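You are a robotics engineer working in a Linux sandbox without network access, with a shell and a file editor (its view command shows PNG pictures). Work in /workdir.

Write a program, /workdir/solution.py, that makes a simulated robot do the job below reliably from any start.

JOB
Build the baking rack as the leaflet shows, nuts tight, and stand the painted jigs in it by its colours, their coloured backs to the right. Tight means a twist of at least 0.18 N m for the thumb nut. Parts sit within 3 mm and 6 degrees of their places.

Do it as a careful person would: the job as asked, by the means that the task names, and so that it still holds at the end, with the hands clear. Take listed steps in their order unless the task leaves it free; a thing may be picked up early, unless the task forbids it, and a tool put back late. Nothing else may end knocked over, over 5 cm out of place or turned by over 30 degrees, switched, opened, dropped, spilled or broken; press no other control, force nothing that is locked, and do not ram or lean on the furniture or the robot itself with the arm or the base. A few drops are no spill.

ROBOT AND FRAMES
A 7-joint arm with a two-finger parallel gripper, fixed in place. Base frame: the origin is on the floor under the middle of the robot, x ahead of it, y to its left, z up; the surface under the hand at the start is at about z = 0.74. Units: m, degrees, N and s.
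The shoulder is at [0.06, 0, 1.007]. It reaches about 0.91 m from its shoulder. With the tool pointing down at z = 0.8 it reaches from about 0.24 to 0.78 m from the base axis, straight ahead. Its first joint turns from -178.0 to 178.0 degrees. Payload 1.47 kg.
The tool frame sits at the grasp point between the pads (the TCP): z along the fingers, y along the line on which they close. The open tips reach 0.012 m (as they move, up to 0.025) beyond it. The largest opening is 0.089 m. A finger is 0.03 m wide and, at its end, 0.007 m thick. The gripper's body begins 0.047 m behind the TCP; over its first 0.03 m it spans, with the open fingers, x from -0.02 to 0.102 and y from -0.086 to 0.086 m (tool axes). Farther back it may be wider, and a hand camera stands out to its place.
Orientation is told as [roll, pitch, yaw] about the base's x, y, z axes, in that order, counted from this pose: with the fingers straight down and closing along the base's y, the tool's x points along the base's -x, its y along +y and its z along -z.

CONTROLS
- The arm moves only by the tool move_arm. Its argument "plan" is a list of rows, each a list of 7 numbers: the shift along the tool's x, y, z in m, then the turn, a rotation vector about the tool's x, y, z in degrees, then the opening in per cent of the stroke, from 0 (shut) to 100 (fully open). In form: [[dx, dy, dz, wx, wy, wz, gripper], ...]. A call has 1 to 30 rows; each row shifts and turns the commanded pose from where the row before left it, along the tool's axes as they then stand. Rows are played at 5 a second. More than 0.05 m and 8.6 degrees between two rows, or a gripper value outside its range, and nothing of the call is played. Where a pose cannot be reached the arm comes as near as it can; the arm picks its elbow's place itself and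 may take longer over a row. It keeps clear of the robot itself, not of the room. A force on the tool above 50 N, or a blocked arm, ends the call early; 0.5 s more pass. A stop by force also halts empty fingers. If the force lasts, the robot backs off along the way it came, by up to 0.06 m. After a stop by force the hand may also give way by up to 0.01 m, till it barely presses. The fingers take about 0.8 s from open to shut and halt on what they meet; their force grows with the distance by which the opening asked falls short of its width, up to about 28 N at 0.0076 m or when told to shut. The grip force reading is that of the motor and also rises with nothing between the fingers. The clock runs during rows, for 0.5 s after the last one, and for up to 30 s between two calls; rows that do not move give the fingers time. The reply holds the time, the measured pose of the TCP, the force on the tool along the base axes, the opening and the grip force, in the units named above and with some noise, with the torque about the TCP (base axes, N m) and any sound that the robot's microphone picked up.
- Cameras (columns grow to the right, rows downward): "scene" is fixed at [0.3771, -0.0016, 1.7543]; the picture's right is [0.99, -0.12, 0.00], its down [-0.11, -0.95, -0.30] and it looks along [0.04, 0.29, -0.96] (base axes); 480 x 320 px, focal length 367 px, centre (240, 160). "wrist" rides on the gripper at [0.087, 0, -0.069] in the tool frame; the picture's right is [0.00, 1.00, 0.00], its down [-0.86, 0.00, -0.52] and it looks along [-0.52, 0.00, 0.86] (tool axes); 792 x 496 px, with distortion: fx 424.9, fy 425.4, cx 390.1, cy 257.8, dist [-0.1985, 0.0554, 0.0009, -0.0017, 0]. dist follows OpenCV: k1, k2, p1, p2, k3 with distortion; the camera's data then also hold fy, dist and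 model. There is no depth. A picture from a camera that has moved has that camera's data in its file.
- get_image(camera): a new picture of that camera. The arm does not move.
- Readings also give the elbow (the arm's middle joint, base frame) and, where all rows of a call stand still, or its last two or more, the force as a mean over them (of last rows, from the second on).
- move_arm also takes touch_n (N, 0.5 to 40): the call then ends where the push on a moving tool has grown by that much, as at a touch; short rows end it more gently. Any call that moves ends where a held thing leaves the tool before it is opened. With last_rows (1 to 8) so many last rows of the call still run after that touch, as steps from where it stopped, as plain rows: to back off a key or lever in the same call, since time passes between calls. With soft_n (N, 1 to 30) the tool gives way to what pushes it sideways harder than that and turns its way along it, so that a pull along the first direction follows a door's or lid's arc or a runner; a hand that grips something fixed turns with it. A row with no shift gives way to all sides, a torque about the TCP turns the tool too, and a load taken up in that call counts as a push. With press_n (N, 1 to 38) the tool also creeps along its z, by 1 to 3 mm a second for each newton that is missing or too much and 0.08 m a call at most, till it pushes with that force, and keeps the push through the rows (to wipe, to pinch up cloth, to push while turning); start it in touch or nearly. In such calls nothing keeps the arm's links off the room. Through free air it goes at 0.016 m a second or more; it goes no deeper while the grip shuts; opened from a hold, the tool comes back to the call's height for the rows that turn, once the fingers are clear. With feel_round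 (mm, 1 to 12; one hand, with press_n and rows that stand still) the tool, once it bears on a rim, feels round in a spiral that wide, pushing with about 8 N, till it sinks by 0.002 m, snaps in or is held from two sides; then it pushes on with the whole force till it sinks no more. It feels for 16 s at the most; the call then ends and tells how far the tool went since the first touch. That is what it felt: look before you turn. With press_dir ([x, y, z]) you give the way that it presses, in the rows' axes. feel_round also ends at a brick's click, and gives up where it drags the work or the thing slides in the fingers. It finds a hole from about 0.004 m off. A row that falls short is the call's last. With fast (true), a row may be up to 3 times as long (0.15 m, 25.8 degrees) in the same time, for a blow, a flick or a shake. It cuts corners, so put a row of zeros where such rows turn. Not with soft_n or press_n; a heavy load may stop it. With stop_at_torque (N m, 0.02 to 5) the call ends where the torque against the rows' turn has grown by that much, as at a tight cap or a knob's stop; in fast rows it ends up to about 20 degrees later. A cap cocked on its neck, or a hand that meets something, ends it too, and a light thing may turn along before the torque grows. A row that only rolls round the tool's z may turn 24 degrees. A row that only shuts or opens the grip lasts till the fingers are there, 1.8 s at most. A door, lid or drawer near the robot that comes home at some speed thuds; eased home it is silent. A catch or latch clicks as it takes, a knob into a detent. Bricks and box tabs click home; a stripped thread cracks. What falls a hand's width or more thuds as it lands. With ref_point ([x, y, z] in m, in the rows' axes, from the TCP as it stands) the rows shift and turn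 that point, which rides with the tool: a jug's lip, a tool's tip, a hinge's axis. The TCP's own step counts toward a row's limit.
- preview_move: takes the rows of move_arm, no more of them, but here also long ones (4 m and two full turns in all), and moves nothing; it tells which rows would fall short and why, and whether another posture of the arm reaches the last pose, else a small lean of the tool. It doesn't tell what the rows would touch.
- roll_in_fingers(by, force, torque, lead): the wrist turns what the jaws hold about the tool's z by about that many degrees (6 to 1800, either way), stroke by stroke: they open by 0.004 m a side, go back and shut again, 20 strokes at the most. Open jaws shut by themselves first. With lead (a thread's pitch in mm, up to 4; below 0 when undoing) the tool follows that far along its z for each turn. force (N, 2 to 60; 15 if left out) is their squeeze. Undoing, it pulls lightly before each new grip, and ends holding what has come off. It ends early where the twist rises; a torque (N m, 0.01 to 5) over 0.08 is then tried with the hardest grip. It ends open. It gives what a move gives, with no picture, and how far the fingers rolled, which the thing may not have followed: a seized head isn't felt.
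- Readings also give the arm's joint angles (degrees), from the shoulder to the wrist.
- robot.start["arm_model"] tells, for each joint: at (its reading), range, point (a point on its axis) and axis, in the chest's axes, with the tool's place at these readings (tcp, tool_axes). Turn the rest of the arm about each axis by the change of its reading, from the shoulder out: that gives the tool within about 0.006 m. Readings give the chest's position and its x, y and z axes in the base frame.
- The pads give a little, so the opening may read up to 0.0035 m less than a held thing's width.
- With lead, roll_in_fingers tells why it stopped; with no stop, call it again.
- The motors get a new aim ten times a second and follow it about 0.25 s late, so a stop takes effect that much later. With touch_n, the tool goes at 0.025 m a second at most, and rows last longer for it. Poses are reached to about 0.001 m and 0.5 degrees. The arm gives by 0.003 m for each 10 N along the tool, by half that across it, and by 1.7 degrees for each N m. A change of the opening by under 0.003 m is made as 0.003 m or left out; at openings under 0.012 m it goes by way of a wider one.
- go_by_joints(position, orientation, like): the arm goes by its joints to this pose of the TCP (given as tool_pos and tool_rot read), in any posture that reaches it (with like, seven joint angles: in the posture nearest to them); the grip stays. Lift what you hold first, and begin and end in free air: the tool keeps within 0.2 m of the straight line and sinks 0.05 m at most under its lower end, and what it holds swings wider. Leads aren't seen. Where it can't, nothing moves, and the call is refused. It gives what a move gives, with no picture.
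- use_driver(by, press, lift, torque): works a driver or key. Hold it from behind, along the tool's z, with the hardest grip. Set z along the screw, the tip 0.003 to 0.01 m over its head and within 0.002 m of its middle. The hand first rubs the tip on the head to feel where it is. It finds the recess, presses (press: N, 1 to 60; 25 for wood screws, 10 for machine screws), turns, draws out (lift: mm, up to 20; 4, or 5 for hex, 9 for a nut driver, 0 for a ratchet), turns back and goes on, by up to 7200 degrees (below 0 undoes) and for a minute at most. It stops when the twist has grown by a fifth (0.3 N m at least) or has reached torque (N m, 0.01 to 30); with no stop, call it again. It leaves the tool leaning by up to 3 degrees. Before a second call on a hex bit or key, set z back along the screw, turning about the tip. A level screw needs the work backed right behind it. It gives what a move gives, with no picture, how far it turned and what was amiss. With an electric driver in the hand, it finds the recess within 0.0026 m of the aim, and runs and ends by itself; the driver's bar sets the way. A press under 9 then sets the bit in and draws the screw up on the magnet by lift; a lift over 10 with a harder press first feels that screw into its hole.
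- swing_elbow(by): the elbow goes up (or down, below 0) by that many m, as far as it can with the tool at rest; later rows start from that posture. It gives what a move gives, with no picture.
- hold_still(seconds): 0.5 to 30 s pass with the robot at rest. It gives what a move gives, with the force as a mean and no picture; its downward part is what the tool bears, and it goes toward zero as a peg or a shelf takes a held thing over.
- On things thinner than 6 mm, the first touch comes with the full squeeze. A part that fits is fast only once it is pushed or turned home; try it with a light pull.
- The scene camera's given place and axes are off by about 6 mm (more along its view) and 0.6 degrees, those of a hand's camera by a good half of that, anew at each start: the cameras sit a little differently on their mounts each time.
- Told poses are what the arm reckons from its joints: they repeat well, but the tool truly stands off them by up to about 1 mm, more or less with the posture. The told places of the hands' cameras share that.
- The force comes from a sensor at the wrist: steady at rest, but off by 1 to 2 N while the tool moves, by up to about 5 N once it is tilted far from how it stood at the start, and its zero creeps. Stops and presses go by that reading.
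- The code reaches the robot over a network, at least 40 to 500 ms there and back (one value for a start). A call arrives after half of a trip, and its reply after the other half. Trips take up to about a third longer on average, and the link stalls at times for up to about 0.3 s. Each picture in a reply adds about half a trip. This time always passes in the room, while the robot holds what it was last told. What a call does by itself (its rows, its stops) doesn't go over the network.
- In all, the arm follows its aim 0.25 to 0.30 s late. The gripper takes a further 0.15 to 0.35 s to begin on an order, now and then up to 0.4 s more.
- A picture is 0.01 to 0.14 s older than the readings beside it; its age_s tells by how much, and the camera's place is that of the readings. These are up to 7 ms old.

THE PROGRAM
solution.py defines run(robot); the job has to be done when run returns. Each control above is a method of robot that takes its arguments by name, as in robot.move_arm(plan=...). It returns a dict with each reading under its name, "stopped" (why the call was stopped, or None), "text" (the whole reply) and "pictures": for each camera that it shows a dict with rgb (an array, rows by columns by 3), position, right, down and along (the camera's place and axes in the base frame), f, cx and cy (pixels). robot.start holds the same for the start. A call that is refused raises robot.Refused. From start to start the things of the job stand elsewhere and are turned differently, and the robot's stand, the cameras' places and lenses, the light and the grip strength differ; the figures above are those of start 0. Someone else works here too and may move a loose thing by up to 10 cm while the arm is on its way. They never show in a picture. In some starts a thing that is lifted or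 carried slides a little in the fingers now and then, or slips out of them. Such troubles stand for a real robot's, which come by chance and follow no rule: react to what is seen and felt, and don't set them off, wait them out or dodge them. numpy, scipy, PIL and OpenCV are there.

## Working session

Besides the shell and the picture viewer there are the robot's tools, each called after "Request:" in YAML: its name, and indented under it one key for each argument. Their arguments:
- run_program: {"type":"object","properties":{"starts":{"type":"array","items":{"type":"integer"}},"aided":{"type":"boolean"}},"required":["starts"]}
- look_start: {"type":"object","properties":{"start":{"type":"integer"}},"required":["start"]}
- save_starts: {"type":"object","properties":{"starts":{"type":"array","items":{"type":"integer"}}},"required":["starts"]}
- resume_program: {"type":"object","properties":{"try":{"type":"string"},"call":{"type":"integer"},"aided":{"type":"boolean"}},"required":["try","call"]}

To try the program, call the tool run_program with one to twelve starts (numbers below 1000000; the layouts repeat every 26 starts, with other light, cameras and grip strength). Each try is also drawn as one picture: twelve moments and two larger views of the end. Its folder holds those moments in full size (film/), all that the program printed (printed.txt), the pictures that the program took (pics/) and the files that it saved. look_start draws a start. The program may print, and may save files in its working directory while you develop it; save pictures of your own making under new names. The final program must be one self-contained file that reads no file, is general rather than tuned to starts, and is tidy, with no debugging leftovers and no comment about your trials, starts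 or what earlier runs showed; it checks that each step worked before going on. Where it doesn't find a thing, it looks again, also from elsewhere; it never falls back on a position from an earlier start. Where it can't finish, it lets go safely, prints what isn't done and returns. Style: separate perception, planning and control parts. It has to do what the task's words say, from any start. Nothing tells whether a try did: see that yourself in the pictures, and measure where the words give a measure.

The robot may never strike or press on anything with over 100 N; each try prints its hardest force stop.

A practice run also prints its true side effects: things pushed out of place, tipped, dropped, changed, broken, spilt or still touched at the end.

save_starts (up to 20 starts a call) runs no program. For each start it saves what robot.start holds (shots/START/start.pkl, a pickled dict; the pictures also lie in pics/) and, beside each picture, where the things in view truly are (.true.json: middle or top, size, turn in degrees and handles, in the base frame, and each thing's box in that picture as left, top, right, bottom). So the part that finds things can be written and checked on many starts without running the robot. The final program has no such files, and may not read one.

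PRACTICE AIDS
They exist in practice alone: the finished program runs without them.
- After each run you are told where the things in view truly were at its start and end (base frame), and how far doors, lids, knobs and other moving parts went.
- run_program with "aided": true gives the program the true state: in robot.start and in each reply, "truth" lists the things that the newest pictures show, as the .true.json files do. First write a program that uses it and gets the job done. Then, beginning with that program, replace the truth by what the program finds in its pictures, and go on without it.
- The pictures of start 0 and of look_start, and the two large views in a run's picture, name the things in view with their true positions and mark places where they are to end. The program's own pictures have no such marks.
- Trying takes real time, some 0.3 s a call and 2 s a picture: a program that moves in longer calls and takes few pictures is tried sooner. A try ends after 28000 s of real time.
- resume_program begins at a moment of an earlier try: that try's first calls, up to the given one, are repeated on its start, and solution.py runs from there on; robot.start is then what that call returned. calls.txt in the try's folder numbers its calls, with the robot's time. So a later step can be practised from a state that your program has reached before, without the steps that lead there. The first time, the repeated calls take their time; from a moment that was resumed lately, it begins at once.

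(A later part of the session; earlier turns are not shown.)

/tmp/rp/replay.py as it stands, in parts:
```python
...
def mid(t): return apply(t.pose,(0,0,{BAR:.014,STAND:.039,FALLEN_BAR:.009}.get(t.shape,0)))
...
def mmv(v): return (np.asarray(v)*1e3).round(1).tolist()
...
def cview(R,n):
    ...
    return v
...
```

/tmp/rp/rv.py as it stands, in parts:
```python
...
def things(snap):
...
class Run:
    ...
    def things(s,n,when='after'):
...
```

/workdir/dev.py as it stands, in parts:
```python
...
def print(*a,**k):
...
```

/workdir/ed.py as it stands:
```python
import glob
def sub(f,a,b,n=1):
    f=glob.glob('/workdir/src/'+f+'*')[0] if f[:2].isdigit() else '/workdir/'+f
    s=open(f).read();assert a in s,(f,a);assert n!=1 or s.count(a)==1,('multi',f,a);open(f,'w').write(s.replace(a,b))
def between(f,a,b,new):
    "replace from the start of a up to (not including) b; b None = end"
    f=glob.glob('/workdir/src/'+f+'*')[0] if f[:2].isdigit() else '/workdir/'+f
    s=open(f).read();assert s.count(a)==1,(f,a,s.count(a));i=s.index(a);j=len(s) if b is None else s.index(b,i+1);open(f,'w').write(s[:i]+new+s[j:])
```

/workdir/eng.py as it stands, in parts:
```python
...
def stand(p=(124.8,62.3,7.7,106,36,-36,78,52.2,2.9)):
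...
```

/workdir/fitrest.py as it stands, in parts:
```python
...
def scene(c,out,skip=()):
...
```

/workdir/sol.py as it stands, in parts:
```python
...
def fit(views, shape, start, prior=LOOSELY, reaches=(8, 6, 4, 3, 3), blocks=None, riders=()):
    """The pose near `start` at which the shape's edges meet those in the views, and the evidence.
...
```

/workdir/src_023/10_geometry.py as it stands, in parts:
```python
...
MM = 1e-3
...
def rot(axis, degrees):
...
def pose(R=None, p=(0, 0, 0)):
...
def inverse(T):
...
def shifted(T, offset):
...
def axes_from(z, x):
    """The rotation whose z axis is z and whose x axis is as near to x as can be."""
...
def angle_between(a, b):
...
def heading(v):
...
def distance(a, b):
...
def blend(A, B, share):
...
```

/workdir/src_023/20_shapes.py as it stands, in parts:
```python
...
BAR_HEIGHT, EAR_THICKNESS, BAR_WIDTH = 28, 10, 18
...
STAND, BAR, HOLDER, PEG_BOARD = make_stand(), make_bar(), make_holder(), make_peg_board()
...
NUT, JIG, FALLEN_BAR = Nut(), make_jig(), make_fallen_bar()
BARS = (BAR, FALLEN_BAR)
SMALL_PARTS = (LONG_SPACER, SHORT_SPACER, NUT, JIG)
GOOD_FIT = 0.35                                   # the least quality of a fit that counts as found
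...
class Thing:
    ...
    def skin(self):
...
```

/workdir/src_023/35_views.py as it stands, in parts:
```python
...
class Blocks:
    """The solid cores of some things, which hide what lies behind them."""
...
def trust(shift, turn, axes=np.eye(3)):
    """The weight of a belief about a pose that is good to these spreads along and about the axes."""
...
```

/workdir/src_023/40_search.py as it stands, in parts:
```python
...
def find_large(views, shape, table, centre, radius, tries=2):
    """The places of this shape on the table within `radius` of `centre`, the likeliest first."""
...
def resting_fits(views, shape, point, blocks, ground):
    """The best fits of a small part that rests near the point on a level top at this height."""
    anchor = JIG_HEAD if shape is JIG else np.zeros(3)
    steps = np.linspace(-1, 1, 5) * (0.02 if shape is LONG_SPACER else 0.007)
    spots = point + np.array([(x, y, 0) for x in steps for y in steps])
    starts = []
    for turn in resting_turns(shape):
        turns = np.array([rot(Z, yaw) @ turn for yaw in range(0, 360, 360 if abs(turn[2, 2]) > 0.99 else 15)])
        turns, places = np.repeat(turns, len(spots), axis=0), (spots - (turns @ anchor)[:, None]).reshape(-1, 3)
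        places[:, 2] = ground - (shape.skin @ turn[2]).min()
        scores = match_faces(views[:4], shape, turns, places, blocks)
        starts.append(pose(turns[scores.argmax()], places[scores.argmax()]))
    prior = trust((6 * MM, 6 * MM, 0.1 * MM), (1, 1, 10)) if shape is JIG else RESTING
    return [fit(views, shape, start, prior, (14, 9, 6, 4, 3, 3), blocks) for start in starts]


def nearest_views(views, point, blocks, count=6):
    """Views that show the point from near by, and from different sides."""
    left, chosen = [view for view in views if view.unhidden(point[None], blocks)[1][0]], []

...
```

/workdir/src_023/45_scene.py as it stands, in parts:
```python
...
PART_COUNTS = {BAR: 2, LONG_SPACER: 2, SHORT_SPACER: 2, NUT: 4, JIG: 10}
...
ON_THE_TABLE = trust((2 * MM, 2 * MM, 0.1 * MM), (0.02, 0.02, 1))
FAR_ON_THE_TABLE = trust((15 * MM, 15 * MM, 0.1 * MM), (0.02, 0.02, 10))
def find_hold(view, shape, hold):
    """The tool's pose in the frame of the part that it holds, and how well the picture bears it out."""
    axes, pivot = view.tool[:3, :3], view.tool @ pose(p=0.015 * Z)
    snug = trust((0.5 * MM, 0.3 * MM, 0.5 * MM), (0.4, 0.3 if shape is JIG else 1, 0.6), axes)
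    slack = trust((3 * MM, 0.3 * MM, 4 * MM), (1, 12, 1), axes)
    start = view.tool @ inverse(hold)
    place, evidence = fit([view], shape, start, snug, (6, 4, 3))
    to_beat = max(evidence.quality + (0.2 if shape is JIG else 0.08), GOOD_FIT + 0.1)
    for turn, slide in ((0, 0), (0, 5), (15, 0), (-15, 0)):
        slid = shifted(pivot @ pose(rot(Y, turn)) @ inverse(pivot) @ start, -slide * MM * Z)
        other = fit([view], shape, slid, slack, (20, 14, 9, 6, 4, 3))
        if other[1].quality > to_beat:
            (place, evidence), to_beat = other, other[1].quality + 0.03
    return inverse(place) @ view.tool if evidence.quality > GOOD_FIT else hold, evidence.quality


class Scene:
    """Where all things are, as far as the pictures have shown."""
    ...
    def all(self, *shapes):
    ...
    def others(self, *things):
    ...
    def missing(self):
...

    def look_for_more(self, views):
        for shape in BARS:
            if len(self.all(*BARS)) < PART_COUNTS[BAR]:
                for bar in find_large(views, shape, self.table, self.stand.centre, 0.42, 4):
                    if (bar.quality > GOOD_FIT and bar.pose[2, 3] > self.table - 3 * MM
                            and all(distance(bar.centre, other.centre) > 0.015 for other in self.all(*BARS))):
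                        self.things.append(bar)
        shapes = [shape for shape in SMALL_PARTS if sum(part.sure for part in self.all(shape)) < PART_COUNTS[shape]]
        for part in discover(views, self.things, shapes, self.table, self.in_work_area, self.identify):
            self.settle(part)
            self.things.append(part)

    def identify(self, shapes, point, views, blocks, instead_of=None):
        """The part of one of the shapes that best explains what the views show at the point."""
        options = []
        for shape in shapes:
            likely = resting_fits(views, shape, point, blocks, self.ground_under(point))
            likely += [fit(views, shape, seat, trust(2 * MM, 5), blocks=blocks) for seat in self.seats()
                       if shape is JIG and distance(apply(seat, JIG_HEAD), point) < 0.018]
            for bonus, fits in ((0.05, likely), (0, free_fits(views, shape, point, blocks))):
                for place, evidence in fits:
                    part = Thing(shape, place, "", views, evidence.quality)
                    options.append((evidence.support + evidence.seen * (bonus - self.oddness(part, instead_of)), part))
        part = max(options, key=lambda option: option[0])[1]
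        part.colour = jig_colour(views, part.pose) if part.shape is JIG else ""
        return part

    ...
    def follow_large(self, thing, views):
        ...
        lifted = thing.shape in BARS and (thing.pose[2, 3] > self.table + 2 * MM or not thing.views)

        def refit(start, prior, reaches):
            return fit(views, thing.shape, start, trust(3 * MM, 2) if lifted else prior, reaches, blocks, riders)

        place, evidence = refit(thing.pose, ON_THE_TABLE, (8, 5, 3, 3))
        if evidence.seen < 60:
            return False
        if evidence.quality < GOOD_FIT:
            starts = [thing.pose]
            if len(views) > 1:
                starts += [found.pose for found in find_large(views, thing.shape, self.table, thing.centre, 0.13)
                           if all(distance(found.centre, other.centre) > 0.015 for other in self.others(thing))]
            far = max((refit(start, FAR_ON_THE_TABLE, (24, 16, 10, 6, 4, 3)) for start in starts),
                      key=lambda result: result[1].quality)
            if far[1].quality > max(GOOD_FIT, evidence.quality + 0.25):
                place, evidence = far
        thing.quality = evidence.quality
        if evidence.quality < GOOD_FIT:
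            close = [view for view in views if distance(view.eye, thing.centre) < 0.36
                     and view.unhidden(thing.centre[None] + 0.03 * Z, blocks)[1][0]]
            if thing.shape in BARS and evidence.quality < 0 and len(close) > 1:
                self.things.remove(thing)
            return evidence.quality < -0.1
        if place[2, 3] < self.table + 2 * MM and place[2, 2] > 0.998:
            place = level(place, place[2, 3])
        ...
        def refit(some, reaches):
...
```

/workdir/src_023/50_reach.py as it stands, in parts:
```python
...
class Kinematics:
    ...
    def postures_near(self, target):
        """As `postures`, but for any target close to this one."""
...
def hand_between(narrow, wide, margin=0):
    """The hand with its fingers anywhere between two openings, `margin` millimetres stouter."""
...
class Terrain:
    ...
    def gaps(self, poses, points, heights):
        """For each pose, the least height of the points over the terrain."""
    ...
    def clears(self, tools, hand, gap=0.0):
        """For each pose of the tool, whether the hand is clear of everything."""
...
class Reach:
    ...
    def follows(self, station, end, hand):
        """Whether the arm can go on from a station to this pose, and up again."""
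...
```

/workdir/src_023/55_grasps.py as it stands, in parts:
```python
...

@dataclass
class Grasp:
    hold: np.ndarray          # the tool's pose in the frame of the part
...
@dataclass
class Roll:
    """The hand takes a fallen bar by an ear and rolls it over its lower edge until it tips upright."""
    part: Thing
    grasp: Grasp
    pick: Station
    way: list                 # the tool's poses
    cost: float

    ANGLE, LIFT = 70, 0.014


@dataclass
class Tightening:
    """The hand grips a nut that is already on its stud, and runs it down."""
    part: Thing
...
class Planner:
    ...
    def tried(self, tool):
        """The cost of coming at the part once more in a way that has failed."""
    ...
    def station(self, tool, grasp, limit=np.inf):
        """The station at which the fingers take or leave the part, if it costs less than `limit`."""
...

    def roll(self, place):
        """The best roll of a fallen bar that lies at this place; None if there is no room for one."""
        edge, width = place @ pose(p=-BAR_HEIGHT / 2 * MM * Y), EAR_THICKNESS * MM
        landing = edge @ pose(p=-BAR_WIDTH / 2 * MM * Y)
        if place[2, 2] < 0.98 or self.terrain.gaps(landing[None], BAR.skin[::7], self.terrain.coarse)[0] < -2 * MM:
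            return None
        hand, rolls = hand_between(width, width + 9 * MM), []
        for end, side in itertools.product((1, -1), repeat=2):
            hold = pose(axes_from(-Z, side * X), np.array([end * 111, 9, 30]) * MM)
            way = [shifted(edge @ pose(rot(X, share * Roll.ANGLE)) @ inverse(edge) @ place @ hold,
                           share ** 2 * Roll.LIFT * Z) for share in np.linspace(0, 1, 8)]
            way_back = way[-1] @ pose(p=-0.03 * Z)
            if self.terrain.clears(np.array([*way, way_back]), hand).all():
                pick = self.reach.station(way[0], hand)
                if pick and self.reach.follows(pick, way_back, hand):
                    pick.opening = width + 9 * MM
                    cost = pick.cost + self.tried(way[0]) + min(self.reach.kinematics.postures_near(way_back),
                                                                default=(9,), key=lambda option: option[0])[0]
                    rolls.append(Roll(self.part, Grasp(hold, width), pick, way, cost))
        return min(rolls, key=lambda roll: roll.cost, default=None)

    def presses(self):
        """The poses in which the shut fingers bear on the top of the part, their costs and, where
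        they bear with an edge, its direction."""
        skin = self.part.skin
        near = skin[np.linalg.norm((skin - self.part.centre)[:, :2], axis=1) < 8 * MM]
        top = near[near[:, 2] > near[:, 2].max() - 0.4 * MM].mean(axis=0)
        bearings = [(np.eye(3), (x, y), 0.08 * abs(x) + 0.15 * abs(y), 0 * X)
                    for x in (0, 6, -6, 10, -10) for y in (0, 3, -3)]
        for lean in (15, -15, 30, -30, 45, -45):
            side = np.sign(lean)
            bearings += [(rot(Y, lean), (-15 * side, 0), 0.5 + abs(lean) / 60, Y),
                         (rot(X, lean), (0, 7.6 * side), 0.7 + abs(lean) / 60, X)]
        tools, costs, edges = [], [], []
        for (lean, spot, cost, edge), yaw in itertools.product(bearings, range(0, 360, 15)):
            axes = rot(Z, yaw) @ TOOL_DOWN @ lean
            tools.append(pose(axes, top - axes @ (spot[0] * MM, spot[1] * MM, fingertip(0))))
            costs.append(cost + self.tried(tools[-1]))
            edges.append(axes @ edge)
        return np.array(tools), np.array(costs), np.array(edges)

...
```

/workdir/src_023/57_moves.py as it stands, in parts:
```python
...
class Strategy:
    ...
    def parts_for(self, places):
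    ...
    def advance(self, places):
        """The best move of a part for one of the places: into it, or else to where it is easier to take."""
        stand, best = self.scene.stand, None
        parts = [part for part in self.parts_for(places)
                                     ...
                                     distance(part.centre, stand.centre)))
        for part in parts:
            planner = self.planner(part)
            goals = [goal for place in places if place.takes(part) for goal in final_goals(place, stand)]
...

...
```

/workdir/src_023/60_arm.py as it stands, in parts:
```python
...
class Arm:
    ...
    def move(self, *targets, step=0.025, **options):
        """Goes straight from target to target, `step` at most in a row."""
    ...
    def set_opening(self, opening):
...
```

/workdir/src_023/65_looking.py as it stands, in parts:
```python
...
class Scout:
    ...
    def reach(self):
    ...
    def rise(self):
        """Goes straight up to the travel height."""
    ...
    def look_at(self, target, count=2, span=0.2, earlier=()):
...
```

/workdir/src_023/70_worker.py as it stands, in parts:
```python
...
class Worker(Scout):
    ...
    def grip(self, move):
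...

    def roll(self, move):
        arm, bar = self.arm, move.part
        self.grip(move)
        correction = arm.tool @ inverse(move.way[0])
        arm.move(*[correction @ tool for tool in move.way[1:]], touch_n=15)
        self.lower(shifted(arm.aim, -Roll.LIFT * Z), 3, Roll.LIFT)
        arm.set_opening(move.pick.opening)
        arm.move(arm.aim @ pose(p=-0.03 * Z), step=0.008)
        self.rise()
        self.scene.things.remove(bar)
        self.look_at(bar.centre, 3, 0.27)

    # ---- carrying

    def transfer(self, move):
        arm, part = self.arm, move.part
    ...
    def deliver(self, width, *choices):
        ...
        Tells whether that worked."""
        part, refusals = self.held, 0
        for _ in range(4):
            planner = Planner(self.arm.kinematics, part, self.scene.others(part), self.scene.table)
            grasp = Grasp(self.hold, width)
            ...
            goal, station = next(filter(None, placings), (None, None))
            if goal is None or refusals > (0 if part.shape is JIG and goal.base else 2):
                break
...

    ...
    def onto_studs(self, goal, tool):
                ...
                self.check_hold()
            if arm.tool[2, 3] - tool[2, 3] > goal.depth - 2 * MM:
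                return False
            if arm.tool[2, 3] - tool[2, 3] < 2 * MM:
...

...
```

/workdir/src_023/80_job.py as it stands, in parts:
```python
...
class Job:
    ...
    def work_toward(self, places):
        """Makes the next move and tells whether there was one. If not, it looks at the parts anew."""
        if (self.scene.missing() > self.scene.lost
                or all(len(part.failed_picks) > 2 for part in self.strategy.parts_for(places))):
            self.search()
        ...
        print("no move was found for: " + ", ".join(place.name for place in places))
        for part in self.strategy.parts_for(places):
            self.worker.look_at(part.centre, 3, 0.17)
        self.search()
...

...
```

```bash
cd /workdir; cat > p1.py <<'E'
from ed import *
# ---- bars in the scene
between('45','    def look_for_more(self, views):','        shapes = [shape for shape in SMALL_PARTS','''    def look_for_more(self, views):
        while len(self.all(*BARS)) < PART_COUNTS[BAR] and (bar := self.find_bar(views)):
            self.things.append(bar)
''')
sub('45','''    def identify(self, shapes''','''    def find_bar(self, views):
        """One more bar that the views show, upright or fallen, on the table or propped up; else None."""
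        blocks, options = Blocks(self.things), []
        for lift, shape in itertools.product((0, 0.012, 0.035), BARS):
            for bar in find_large(views, shape, self.table + lift, self.stand.centre, 0.42, 4):
                prior = trust(15 * MM, (2, 8, 10), bar.pose[:3, :3]) if lift else ON_THE_TABLE
                bar.pose, evidence = fit(views, shape, bar.pose, prior, (16, 10, 6, 4, 3, 3), blocks)
                bar.quality, gap = evidence.quality, bar.skin[:, 2].min() - self.table
                if (bar.quality > GOOD_FIT and evidence.seen > 100 and gap > -3 * MM and all(
                        np.linalg.norm(other.skin - bar.centre, axis=1).min() > 7 * MM for other in self.all(*BARS))):
                    options.append((bar.quality - 0.1 * (lift > 0), bar))
        return max(options, key=lambda option: option[0], default=(0, None))[1]

    def identify(self, shapes''')
between('45','''        if evidence.quality < GOOD_FIT:
            starts = [thing.pose]''','        thing.quality = evidence.quality','''        starts = []
        if evidence.quality < GOOD_FIT:
            starts.append(thing.pose)
            if len(views) > 1:
                starts += [found.pose for found in find_large(views, thing.shape, self.table, thing.centre, 0.13)
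                           if all(distance(found.centre, other.centre) > 0.015 for other in self.others(thing))]
        if thing.shape in BARS and evidence.quality < 0.75:       # its long edges fit even if it has slid
            starts += [thing.pose @ pose(p=slide * X) for slide in np.arange(-0.096, 0.1, 0.008)]
        for start in starts:
            far, far_evidence = refit(start, FAR_ON_THE_TABLE, (24, 16, 10, 6, 4, 3))
            margin = 0.12 if thing.shape in BARS else 0.25
            if far_evidence.seen > 60 and far_evidence.quality > max(GOOD_FIT, first + margin, evidence.quality):
                place, evidence = far, far_evidence
''')
sub('45','''        starts = []
        if evidence.quality < GOOD_FIT:''','''        starts, first = [], evidence.quality
        if evidence.quality < GOOD_FIT:''')
sub('45','''trust(3 * MM, 2) if lifted else prior''','''trust(5 * MM, (2, 4, 3), start[:3, :3]) if lifted else prior''')
sub('45','''    for turn, slide in ((0, 0), (0, 5), (15, 0), (-15, 0)):
        slid = shifted(pivot @ pose(rot(Y, turn)) @ inverse(pivot) @ start, -slide * MM * Z)
''','''    slips = [(0, 0, 0), (0, 0, -5)] + ([(0, 7, 0), (0, -7, 0), (5, 0, 0), (-5, 0, 0)] if shape in BARS
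                                       else [(15, 0, 0), (-15, 0, 0)])
    for turn, along, up in slips:
        slid = shifted(pivot @ pose(rot(Y, turn), along * MM * X) @ inverse(pivot) @ start, up * MM * Z)
''')
# ---- the roll
between('55','class Roll:','@dataclass\nclass Tightening','''class Roll:
    """The hand takes a fallen bar by an ear and rolls it over its lower edge, past the tipping point.
    Then it opens, and its lower finger lets the ear down until the bar stands."""
    part: Thing
    grasp: Grasp
    pick: Station
    rolling: list             # the tool's poses with the fingers shut
    easing: list              # and then with them open
    cost: float

    ANGLE, OPENING = 66, 0.025


''')
between('55','    def roll(self, place):','    def presses(self):','''    def roll(self, place):
        """The best roll of a fallen bar that lies at this place; None if there is no room for one."""
        def turned(angle, y, z):
            return pose(rot(X, angle), np.array([0, y, z]) * MM) @ pose(p=-np.array([0, y, z]) * MM)

        width, ear = EAR_THICKNESS * MM, BAR_HEIGHT / 2 - EAR_THICKNESS
        landing = place @ pose(p=-(BAR_HEIGHT + BAR_WIDTH) / 2 * MM * Y)
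        if place[2, 2] < 0.995 or self.terrain.gaps(landing[None], BAR.skin[::7], self.terrain.coarse)[0] < -2 * MM:
            return None
        rolled = [place @ turned(angle, -BAR_HEIGHT / 2, 0) for angle in np.linspace(0, Roll.ANGLE, 8)]
        eased = [place @ turned(Roll.ANGLE + share * (90 - Roll.ANGLE), -BAR_HEIGHT / 2, 0)
                 @ turned(-45 * share, ear, BAR_WIDTH) @ pose(p=(Roll.OPENING - width) / 2 * Y)
                 for share in np.linspace(0, 1, 6)]
        eased.append(shifted(eased[-1], -3 * MM * Z))
        narrow, wide = hand_between(width, width + 9 * MM), hand_between(Roll.OPENING, Roll.OPENING)
        rolls = []
        for end, side in itertools.product((1, -1), repeat=2):
            hold = pose(axes_from(-Z, side * X), np.array([end * 111, 9, 34]) * MM)
            rolling, easing = np.array(rolled) @ hold, np.array(eased) @ hold
            easing = np.vstack([easing, easing[-1:] @ pose(p=-0.02 * Z)])
            if (self.terrain.clears(rolling, narrow, -8 * MM).all() and self.terrain.clears(rolling[:6], narrow).all()
                    and self.terrain.clears(easing[2:], wide).all()):
                pick = self.reach.station(rolling[0], narrow)
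                if pick and all(self.reach.follows(pick, tool, wide) for tool in (rolling[-1], easing[-1])):
                    pick.opening = width + 9 * MM
                    effort = min([option[0] for option in self.reach.kinematics.postures_near(rolling[-1])] + [9])
                    rolls.append(Roll(self.part, Grasp(hold, width), pick, list(rolling), list(easing),
                                      pick.cost + self.tried(rolling[0]) + effort))
        return min(rolls, key=lambda roll: roll.cost, default=None)

''')
between('70','    def roll(self, move):','    # ---- carrying','''    def roll(self, move):
        arm, bar = self.arm, move.part
        self.grip(move)
        correction = arm.tool @ inverse(move.rolling[0])
        rolling, easing = correction @ move.rolling, correction @ move.easing
        arm.move(*rolling[1:], step=0.006)
        for share in (0.5, 1):                    # the lower finger ends where it was
            arm.move(blend(rolling[-1], easing[0], share))
            arm.set_opening(move.grasp.width + share * (Roll.OPENING - move.grasp.width))
        arm.move(*easing[1:], step=0.003, touch_n=15)
        self.rise()
        self.scene.things.remove(bar)
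        self.look_at(bar.centre, 3, 0.27)

''')
# ---- studs
sub('70','''            if arm.tool[2, 3] - tool[2, 3] > goal.depth - 2 * MM:
                return False''','''            if arm.tool[2, 3] - tool[2, 3] > goal.depth - 4.5 * MM:
                return False''')
sub('70','''refusals > (0 if part.shape is JIG and goal.base else 2)''','''refusals > (0 if part.shape is JIG and goal.base else 1)''')
sub('70','''        part, refusals = self.held, 0
''','''        part, refusals = self.held, 0
        choices += ([replace(goal, offset=shifted(goal.offset, 3 * MM * Z)) for goal in choices[-1] if not goal.base],)
''')
sub('80','''        if (self.scene.missing() > self.scene.lost
                or all(len(part.failed_picks) > 2 for part in self.strategy.parts_for(places))):''','''        parts = self.strategy.parts_for(places) + self.scene.all(FALLEN_BAR)
        if self.scene.missing() > self.scene.lost or all(len(part.failed_picks) > 2 for part in parts):''')
sub('80','''        for part in self.strategy.parts_for(places):
            self.worker.look_at''','''        for part in parts:
            self.worker.look_at''')
E
python p1.py && python build.py && cat > bt.py <<'E'
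import sys,time
from replay import *
R=Run(sys.argv[1])
for g in sys.argv[2:]:
    a,b=map(int,g.split('-'));V=[cview(R,n) for n in range(a,b+1)]
    sc=Scene(R.cam,np.array([.06,0,1.007]));sc.things=R.things(a,'before');sc.stand=sc.all(STAND)[0];sc.table=R.log[a]['table'];t0=time.time()
    for t in sc.things: t.views=V[:1]
    for t in sc.all(*BARS):
        if not t.built_in: sc.follow_large(t,V)
    while len(V)>1 and len(sc.all(*BARS))<2 and (bar:=sc.find_bar(V)): sc.things.append(bar)
    print(g,'%.1fs'%(time.time()-t0),[(t.name,mmv(mid(t)),round(heading(t.pose[:3,0])),round(angle_between(t.pose[:3,2],Z),1),round(float(t.quality),2)) for t in sc.all(*BARS)])
    print('    ',[(u['centre'],u['yaw'],u['tilt']) for u in R.log[b]['truth'] if 'slotted' in u['name']])
    if R.log[a]['hold'] is not None:
        sh=[t for t in sc.things if t.held][0].shape;h,q=find_hold(V[0],sh,R.log[a]['hold']);print('   hold',mmv(inverse(h)[:3,3]-inverse(R.log[a]['hold'])[:3,3]),q)
E
python bt.py 23_141 61-61 62-62 63-63 64-64 91-91 69-70 71-82 92-93 94-105
```

```text
61-61 0.6s [('bar', [423.9, 274.9, 753.7], 139, np.float64(0.0), 0.96), ('bar', [476.4, 293.5, 753.6], 135, np.float64(0.0), 0.93)]
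     [([0.424, 0.276, 0.754], -41.0, 0), ([0.476, 0.295, 0.754], -45.0, 0)]
62-62 1.2s [('bar', [424.2, 274.8, 753.7], 139, np.float64(0.0), 0.71), ('bar', [476.5, 293.7, 753.6], 135, np.float64(0.0), 0.67)]
     [([0.424, 0.276, 0.754], -41.0, 0), ([0.476, 0.295, 0.754], -45.0, 0)]
63-63 0.6s [('bar', [424.0, 275.1, 753.7], 139, np.float64(0.0), 0.88), ('bar', [470.7, 299.5, 753.6], 135, np.float64(0.0), -0.09)]
     [([0.424, 0.276, 0.754], -41.0, 0), ([0.476, 0.295, 0.899], -45.0, 0)]
   hold [0.0, 0.0, 0.0] 0.1040268456375839
64-64 0.4s [('bar', [423.8, 274.2, 753.7], 139, np.float64(0.0), 0.64), ('bar', [470.9, 300.0, 898.2], 135, np.float64(0.3), 0.16)]
     [([0.424, 0.276, 0.754], -41.0, 0), ([0.552, 0.367, 0.802], -44.0, 0)]
   hold [0.0, 0.0, 0.0] 0.3368055555555556
91-91 0.0s [('bar', [424.4, 275.0, 899.1], 139, np.float64(0.2), 0.26)]
     [([0.547, 0.372, 0.802], -43.0, 0), ([0.562, 0.38, 0.757], -38.0, 90)]
   hold [0.0, 0.0, 0.0] 0.3333333333333333
69-70 4.6s [('bar', [423.4, 275.1, 753.7], 139, np.float64(0.0), 0.94), ('fallen bar', [388.8, 480.6, 761.0], -135, np.float64(0.1), 0.4)]
     [([0.424, 0.276, 0.754], -41.0, 0), ([0.562, 0.38, 0.757], -38.0, 90)]
71-82 6.4s [('bar', [423.8, 275.2, 753.9], 139, np.float64(0.0), 0.91), ('fallen bar', [372.9, 464.8, 761.1], -135, np.float64(0.2), 0.39)]
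     [([0.424, 0.276, 0.754], -41.0, 0), ([0.562, 0.38, 0.757], -38.0, 90)]
92-93 7.3s [('bar', [544.5, 370.4, 778.9], 136, np.float64(2.7), 0.7), ('fallen bar', [398.3, 489.2, 761.5], -135, np.float64(0.1), 0.4)]
     [([0.545, 0.372, 0.78], -44.0, 4), ([0.561, 0.379, 0.757], -38.0, 90)]
94-105 8.2s [('bar', [544.7, 370.4, 779.0], 136, np.float64(3.3), 0.59), ('fallen bar', [372.8, 464.4, 760.4], -135, np.float64(0.5), 0.37)]
     [([0.545, 0.372, 0.78], -44.0, 4), ([0.561, 0.379, 0.757], -38.0, 90)]
```

```bash
cd /workdir && ls && wc -l src/* && cat NET && tail -3 lab.log && ps aux | grep python | head
```

```text
NET
__pycache__
ba.pkl
ba.py
base.py
bg1.sh
bg2.sh
bias.py
bt.py
build.py
calref.pkl
calt.py
data
dbg1.py
dbg2.py
dev.py
drags.py
ds.py
e1.py
ed.py
eng.py
exlib.py
exp1.py
exp2.py
exp3.py
exp4.py
exp5.py
exp6.py
fin.py
fit1.pkl
fit2.pkl
fitall.py
fitrest.py
fitrest2.py
furn.py
hookerr.pkl
hookerr.py
hookerr2.py
hv.py
hv2.py
idn.py
jigfit.py
jp.pkl
jp2.pkl
jp3.pkl
lab.log
lab2.py
labels.py
lv.py
mem.log
mont.py
net0.pkl
net1.pkl
net1a.pkl
net2.pkl
net2w.pkl
net3.pkl
net3a.pkl
net4.pkl
netA.pkl
off1.log
off2.log
off3.log
offnut.py
offplan.py
offsee.py
oracle.py
p1.py
pics
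pk.py
plan_view.py
q1.py
raw.pkl
replay.py
rest.pkl
routes.py
rshow.py
runs
rv.py
seats.py
shape1.py
shots
sol.py
sol_022.py
sol_023.py
sol_b20.py
solution.py
src
src_022
src_023
start0
t.py
t2.py
t3.py
t4.py
tab.py
tab2.py
tb.sh
tpose.py
train.py
train0.log
train1.log
train2.log
train3.log
train4.log
tv.py
v
vis.py
watch.py
where.py
wmap.py
    24 src/00_head.py
    95 src/10_geometry.py
   349 src/20_shapes.py
    75 src/30_labeller.py
   240 src/35_views.py
   245 src/40_search.py
   290 src/45_scene.py
   310 src/50_reach.py
   453 src/55_grasps.py
   311 src/57_moves.py
    81 src/60_arm.py
   127 src/65_looking.py
   310 src/70_worker.py
   102 src/80_job.py
  3012 total
agent    15878  0.0  0.0   4320  2668 ?        S    03:29   0:00 grep python
```

```bash
cd /workdir && cat src/45_scene* && cat bt.py
```

```text
# ======================================================================================
# Perception: the scene
# ======================================================================================

PART_COUNTS = {BAR: 2, LONG_SPACER: 2, SHORT_SPACER: 2, NUT: 4, JIG: 10}
BACKGROUND = FLOOR | TABLE | WOOD | PAPER | PLATE | BRIGHT_METAL | FLANK
ON_THE_TABLE = trust((2 * MM, 2 * MM, 0.1 * MM), (0.02, 0.02, 1))
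FAR_ON_THE_TABLE = trust((15 * MM, 15 * MM, 0.1 * MM), (0.02, 0.02, 10))


def find_hold(view, shape, hold):
    """The tool's pose in the frame of the part that it holds, and how well the picture bears it out."""
    axes, pivot = view.tool[:3, :3], view.tool @ pose(p=0.015 * Z)
    snug = trust((0.5 * MM, 0.3 * MM, 0.5 * MM), (0.4, 0.3 if shape is JIG else 1, 0.6), axes)
    slack = trust((3 * MM, 0.3 * MM, 4 * MM), (1, 12, 1), axes)
    start = view.tool @ inverse(hold)
    place, evidence = fit([view], shape, start, snug, (6, 4, 3))
    to_beat = max(evidence.quality + (0.2 if shape is JIG else 0.08), GOOD_FIT + 0.1)
    slips = [(0, 0, 0), (0, 0, -5)] + ([(0, 7, 0), (0, -7, 0), (5, 0, 0), (-5, 0, 0)] if shape in BARS
                                       else [(15, 0, 0), (-15, 0, 0)])
    for turn, along, up in slips:
        slid = shifted(pivot @ pose(rot(Y, turn), along * MM * X) @ inverse(pivot) @ start, up * MM * Z)
        other = fit([view], shape, slid, slack, (20, 14, 9, 6, 4, 3))
        if other[1].quality > to_beat:
            (place, evidence), to_beat = other, other[1].quality + 0.03
    return inverse(place) @ view.tool if evidence.quality > GOOD_FIT else hold, evidence.quality


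class Scene:
    """Where all things are, as far as the pictures have shown."""

    def __init__(self, camera, robot):
        self.camera, self.robot = camera, robot
        self.table = NOMINAL_TABLE_HEIGHT
        self.things, self.stand, self.table_map = [], None, None
        self.lost = 0                             # how many parts the last search did not find

    def all(self, *shapes):
        return [thing for thing in self.things if thing.shape in shapes]

    def others(self, *things):
        return [thing for thing in self.things if thing not in things]

    def missing(self):
        return (sum(max(0, count - len(self.all(shape))) for shape, count in PART_COUNTS.items())
                - len(self.all(FALLEN_BAR)))

    def on_table(self, points):
        return self.table_map.at(points) > 0.018

    def in_work_area(self, points):
        inside = (self.table_map.at(points) > -0.02) & (np.linalg.norm(points - self.stand.centre, axis=-1) < 0.48)
        for board in self.all(OTHER_BOARD):
            inside &= (np.abs(apply(inverse(board.pose), points))[..., :2] > (0.064, 0.125)).any(axis=-1)
        for leaflet in self.all(LEAFLET):
            x, y, z = np.moveaxis(apply(inverse(leaflet.pose), points), -1, 0)
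            inside &= (np.abs(x) > 0.21) | (y < 0.577 * z - 0.003)
        return inside

    # ---- the first survey

    def find_stand(self, views, centre, radius):
        stands = [stand for stand in find_large(views, STAND, self.table, centre, radius) if stand.quality > 0.05]
        if stands:
            self.things, self.stand = stands[:1], stands[0]
        return bool(stands)

    def find_furniture(self, views):
        """Finds the large things round the stand, and with them the camera's true place."""
        def find(shape, tries, radius=0.42):
            return find_large(views, shape, self.table, self.stand.centre, radius, tries)

        exact = [self.stand] + find(HOLDER, 1) + [bar for bar in find(BAR, 3) if bar.quality > 0.1][:2]
        calibrate(self.camera, views, exact, (8, 6, 4, 3, 3))
        self.table = float(np.mean([thing.pose[2, 3] for thing in exact]))
        boards = find(PEG_BOARD, 2, 0.32)[:1]
        if boards:                                # the other job's board lies beyond it
            side = np.sign((boards[0].centre - self.stand.centre) @ self.stand.pose[:3, 0])
            beyond = boards[0].centre + 0.215 * side * self.stand.pose[:3, 0]
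            boards += find_large(views, OTHER_BOARD, self.table, beyond, 0.11)[:1]
        leaflets = [leaflet for leaflet in find(LEAFLET, 2, 0.8) if
                    leaflet.pose[:3, 1] @ unit(self.stand.centre - self.robot) > 0.5]
        self.things = exact + boards + leaflets
        self.map_table(views)

    def map_table(self, views):
        """Maps how far each spot lies inside the table's edge."""
        plan = PlanMap(views, TABLE | WOOD, self.table, self.stand.centre, 0.55, FLOOR | PLATE | FINGER)
        wood = cv2.morphologyEx(np.uint8(plan.values > 0.3), cv2.MORPH_OPEN, np.ones((3, 3), np.uint8))
        _, parts, stats, _ = cv2.connectedComponentsWithStats(wood)
        largest = parts == 1 + stats[1:, cv2.CC_STAT_AREA].argmax()
        top = cv2.fillConvexPoly(np.zeros_like(wood), cv2.convexHull(cv2.findNonZero(np.uint8(largest))), 1)
        inward, outward = (cv2.distanceTransform(mask, cv2.DIST_L2, 5) for mask in (top, 1 - top))
        plan.values = (inward - outward) * plan.CELL
        self.table_map = plan

    # ---- keeping up with changes

    def update(self, views, held=None):
        """Brings the things into line with new views. Tells whether one of them had moved or gone."""
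        changed = False
        for thing in self.others(held):
            if thing.shape in (STAND, HOLDER, *BARS) and not thing.built_in:
                changed |= self.follow_large(thing, views)
        for part in self.others(held):
            if part.shape in SMALL_PARTS and not part.built_in:
                changed |= self.follow_part(part, views)
        if len(views) > 1:
            self.look_for_more(views)
        return changed

    def look_for_more(self, views):
        while len(self.all(*BARS)) < PART_COUNTS[BAR] and (bar := self.find_bar(views)):
            self.things.append(bar)
        shapes = [shape for shape in SMALL_PARTS if sum(part.sure for part in self.all(shape)) < PART_COUNTS[shape]]
        for part in discover(views, self.things, shapes, self.table, self.in_work_area, self.identify):
            self.settle(part)
            self.things.append(part)

    def find_bar(self, views):
        """One more bar that the views show, upright or fallen, on the table or propped up; else None."""
        blocks, options = Blocks(self.things), []
        for lift, shape in itertools.product((0, 0.012, 0.035), BARS):
            for bar in find_large(views, shape, self.table + lift, self.stand.centre, 0.42, 4):
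                prior = trust(15 * MM, (2, 8, 10), bar.pose[:3, :3]) if lift else ON_THE_TABLE
                bar.pose, evidence = fit(views, shape, bar.pose, prior, (16, 10, 6, 4, 3, 3), blocks)
                bar.quality, gap = evidence.quality, bar.skin[:, 2].min() - self.table
                if (bar.quality > GOOD_FIT and evidence.seen > 100 and gap > -3 * MM and all(
                        np.linalg.norm(other.skin - bar.centre, axis=1).min() > 7 * MM for other in self.all(*BARS))):
                    options.append((bar.quality - 0.1 * (lift > 0), bar))
        return max(options, key=lambda option: option[0], default=(0, None))[1]

    def identify(self, shapes, point, views, blocks, instead_of=None):
        """The part of one of the shapes that best explains what the views show at the point."""
        options = []
        for shape in shapes:
            likely = resting_fits(views, shape, point, blocks, self.ground_under(point))
            likely += [fit(views, shape, seat, trust(2 * MM, 5), blocks=blocks) for seat in self.seats()
                       if shape is JIG and distance(apply(seat, JIG_HEAD), point) < 0.018]
            for bonus, fits in ((0.05, likely), (0, free_fits(views, shape, point, blocks))):
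                for place, evidence in fits:
                    part = Thing(shape, place, "", views, evidence.quality)
                    options.append((evidence.support + evidence.seen * (bonus - self.oddness(part, instead_of)), part))
        part = max(options, key=lambda option: option[0])[1]
        part.colour = jig_colour(views, part.pose) if part.shape is JIG else ""
        return part

    def oddness(self, part, instead_of):
        """What it takes off the quality of a fit that it is sunk into the ground or hangs in the air."""
        skin = part.skin
        gap = (skin[:, 2].min() - self.ground_under(part.centre)) / MM
        if gap < 0:
            return 0 if part.shape is JIG and part.pose[2, 2] > 0.9 else np.clip(0.1 * (-gap - 1.5), 0, 0.4)
        if gap > 2:
            others = np.vstack([thing.skin for thing in self.others(part, instead_of)])
            others = others[(np.linalg.norm(others - part.centre, axis=1) < 0.07) & (others[:, 2] < skin[:, 2].max())]
            if KDTree(skin).query(others, distance_upper_bound=3 * MM)[0].min(initial=np.inf) == np.inf:
                return min(0.3, 0.08 * (gap - 2))
        return 0

    def move_large(self, thing, place):
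        """Moves a large thing, and with the stand all that is built onto it."""
        motion = place @ inverse(thing.pose)
        for rider in self.things:
            if rider is thing or (rider.built_in and thing is self.stand):
                rider.pose = rigid(motion @ rider.pose)

    def follow_large(self, thing, views):
        bars = [bar for bar in self.all(BAR) if bar.built_in and thing is self.stand]
        riders = [(BAR, inverse(thing.pose) @ bar.pose) for bar in bars]
        blocks = Blocks(self.others(thing))
        lifted = thing.shape in BARS and (thing.pose[2, 3] > self.table + 2 * MM or not thing.views)

        def refit(start, prior, reaches):
            return fit(views, thing.shape, start, trust(5 * MM, (2, 4, 3), start[:3, :3]) if lifted else prior, reaches, blocks, riders)

        place, evidence = refit(thing.pose, ON_THE_TABLE, (8, 5, 3, 3))
        if evidence.seen < 60:
            return False
        starts, first = [], evidence.quality
        if evidence.quality < GOOD_FIT:
            starts.append(thing.pose)
            if len(views) > 1:
                starts += [found.pose for found in find_large(views, thing.shape, self.table, thing.centre, 0.13)
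                           if all(distance(found.centre, other.centre) > 0.015 for other in self.others(thing))]
        if thing.shape in BARS and evidence.quality < 0.75:       # its long edges fit even if it has slid
            starts += [thing.pose @ pose(p=slide * X) for slide in np.arange(-0.096, 0.1, 0.008)]
        for start in starts:
            far, far_evidence = refit(start, FAR_ON_THE_TABLE, (24, 16, 10, 6, 4, 3))
            margin = 0.12 if thing.shape in BARS else 0.25
            if far_evidence.seen > 60 and far_evidence.quality > max(GOOD_FIT, first + margin, evidence.quality):
                place, evidence = far, far_evidence
        thing.quality = evidence.quality
        if evidence.quality < GOOD_FIT:
            close = [view for view in views if distance(view.eye, thing.centre) < 0.36
                     and view.unhidden(thing.centre[None] + 0.03 * Z, blocks)[1][0]]
            if thing.shape in BARS and evidence.quality < 0 and len(close) > 1:
                self.things.remove(thing)
            return evidence.quality < -0.1
        if place[2, 3] < self.table + 2 * MM and place[2, 2] > 0.998:
            place = level(place, place[2, 3])
        rim = thing.skin[::50]
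        moved = np.linalg.norm(apply(place @ inverse(thing.pose), rim) - rim, axis=1).max()
        self.move_large(thing, place)
        thing.views = views[:1]
        return moved > 3 * MM

    def follow_part(self, part, views):
        blocks = Blocks(self.others(part))
        before = part.centre
        showing = [view for view in nearest_views(views, before, blocks, 4) if distance(view.eye, before) < 0.45]
        if not give_depth(showing, before):
            showing = [view for view in showing if distance(view.eye, before) < 0.3]
        if not showing:
            return False
        together = nearest_views(showing + part.views, part.centre, None, 4)

        def refit(some, reaches):
            place, _ = fit(some, part.shape, part.pose, LOOSELY if give_depth(some, before) else SAME_HEIGHT,
                           reaches, blocks)
            evidence = fit(showing, part.shape, place, reaches=(3,), blocks=blocks)[1]
            return replace(part, pose=place, views=some, quality=evidence.quality), evidence.seen

        def merit(option):
            return option.quality - self.oddness(option, part)

        kept, seen = refit(together, (7, 5, 3, 3))
        fresh = kept
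        if kept.quality < 0.65 and len(together) > len(showing):
            fresh, seen = refit(showing, (14, 9, 6, 4, 3))
        if merit(fresh) < 0.55 and give_depth(showing, before):
            shapes = next(shapes for _, shapes in KINDS if part.shape in shapes)
            fresh = max(fresh, self.identify(shapes, before, showing, blocks, part),
                        key=lambda option: merit(option) - 0.1 * (option is not fresh))
        apart = all(distance(fresh.centre, other.centre) > 0.008
                    for other in self.others(part) if other.shape in SMALL_PARTS)
        if kept.quality > GOOD_FIT and merit(kept) > merit(fresh) - 0.15:
            part.pose, part.views, part.quality = kept.pose, together, kept.quality
        elif fresh.quality > GOOD_FIT + 0.1 and seen > 25 and apart:
            part.shape, part.pose, part.views, part.quality = fresh.shape, fresh.pose, showing, fresh.quality
        elif len(views) > 1 and share_showing(BACKGROUND, showing, part, blocks) > 0.35:
            self.things.remove(part)
            return True
        else:
            part.views, part.quality = part.views or showing, kept.quality
        if part.shape is JIG and len(part.views) > 1 and part.quality > GOOD_FIT:
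            part.colour = jig_colour(part.views, part.pose)
        self.settle(part)
        return distance(before, part.centre) > 3 * MM

    def slots(self):
        """The mouths of all slots, each way round, with the thing that they are in."""
        mouths = [(holder, (x, y, HOLDER_HEIGHT)) for holder in self.all(HOLDER) for x, y in HOLDER_SLOTS]
        mouths += [(bar, (x, 0, BAR_HEIGHT)) for bar in self.all(BAR) for x in BAR_SLOTS]
        return [(base, pose(rot(Z, turn), np.array(at) * MM)) for base, at in mouths for turn in (0, 180)]

    def seats(self):
        return [base.pose @ mouth @ JIG_IN_SLOT for base, mouth in self.slots()]

    def ground_under(self, point):
        ground = self.table
        for thing in self.things:
            if thing.shape not in (*SMALL_PARTS, LEAFLET):
                for place, half in thing.shape.boxes:
                    local = apply(inverse(thing.pose @ place), point)
                    if (np.abs(local[:2]) < half[:2]).all() and local[2] > half[2]:
                        ground = max(ground, point[2] - local[2] + half[2])
        return ground

    def settle(self, part):
        """A part that nearly rests on a level top, or stands in a slot, is taken to do so exactly."""
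        ground, axis = self.ground_under(part.centre), part.pose[:3, 2]
        if part.shape is not JIG:
            lying = part.shape is not NUT and abs(axis[2]) < 0.35
            resting = Z * np.sign(axis[2]) if abs(axis[2]) > 0.95 else unit(axis * (1, 1, 0)) if lying else axis
            rest = pose(turn_onto(axis, resting) @ part.pose[:3, :3], part.pose[:3, 3])
            gap = apply(rest, part.shape.skin)[:, 2].min() - ground
            if abs(gap) < 4 * MM:
                blocks = Blocks(self.others(part))
                rest, resting_fit = fit(part.views, part.shape, shifted(rest, -gap * Z), RESTING, (6, 4, 3), blocks)
                free_fit = fit(part.views, part.shape, part.pose, reaches=(3,), blocks=blocks)[1]
                if resting_fit.quality > free_fit.quality - 0.15 or angle_between(axis, resting) < 5:
                    part.pose = rest
        elif axis[2] > 0.9:
            for seat in self.seats():
                if distance(apply(seat, JIG_HEAD), part.centre) < 8 * MM and turn_between(seat, part.pose) < 40:
                    turn = turn_onto(seat[:3, 2], axis) @ seat[:3, :3]
                    part.pose = pose(turn, part.centre - turn @ JIG_HEAD)
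        elif 0 < (sunk := ground - part.skin[:, 2].min()) < 3 * MM:
            part.pose = shifted(part.pose, sunk * Z)
import sys,time
from replay import *
R=Run(sys.argv[1])
for g in sys.argv[2:]:
    a,b=map(int,g.split('-'));V=[cview(R,n) for n in range(a,b+1)]
    sc=Scene(R.cam,np.array([.06,0,1.007]));sc.things=R.things(a,'before');sc.stand=sc.all(STAND)[0];sc.table=R.log[a]['table'];t0=time.time()
    for t in sc.things: t.views=V[:1]
    for t in sc.all(*BARS):
        if not t.built_in: sc.follow_large(t,V)
    while len(V)>1 and len(sc.all(*BARS))<2 and (bar:=sc.find_bar(V)): sc.things.append(bar)
    print(g,'%.1fs'%(time.time()-t0),[(t.name,mmv(mid(t)),round(heading(t.pose[:3,0])),round(angle_between(t.pose[:3,2],Z),1),round(float(t.quality),2)) for t in sc.all(*BARS)])
    print('    ',[(u['centre'],u['yaw'],u['tilt']) for u in R.log[b]['truth'] if 'slotted' in u['name']])
    if R.log[a]['hold'] is not None:
        sh=[t for t in sc.things if t.held][0].shape;h,q=find_hold(V[0],sh,R.log[a]['hold']);print('   hold',mmv(inverse(h)[:3,3]-inverse(R.log[a]['hold'])[:3,3]),q)
```

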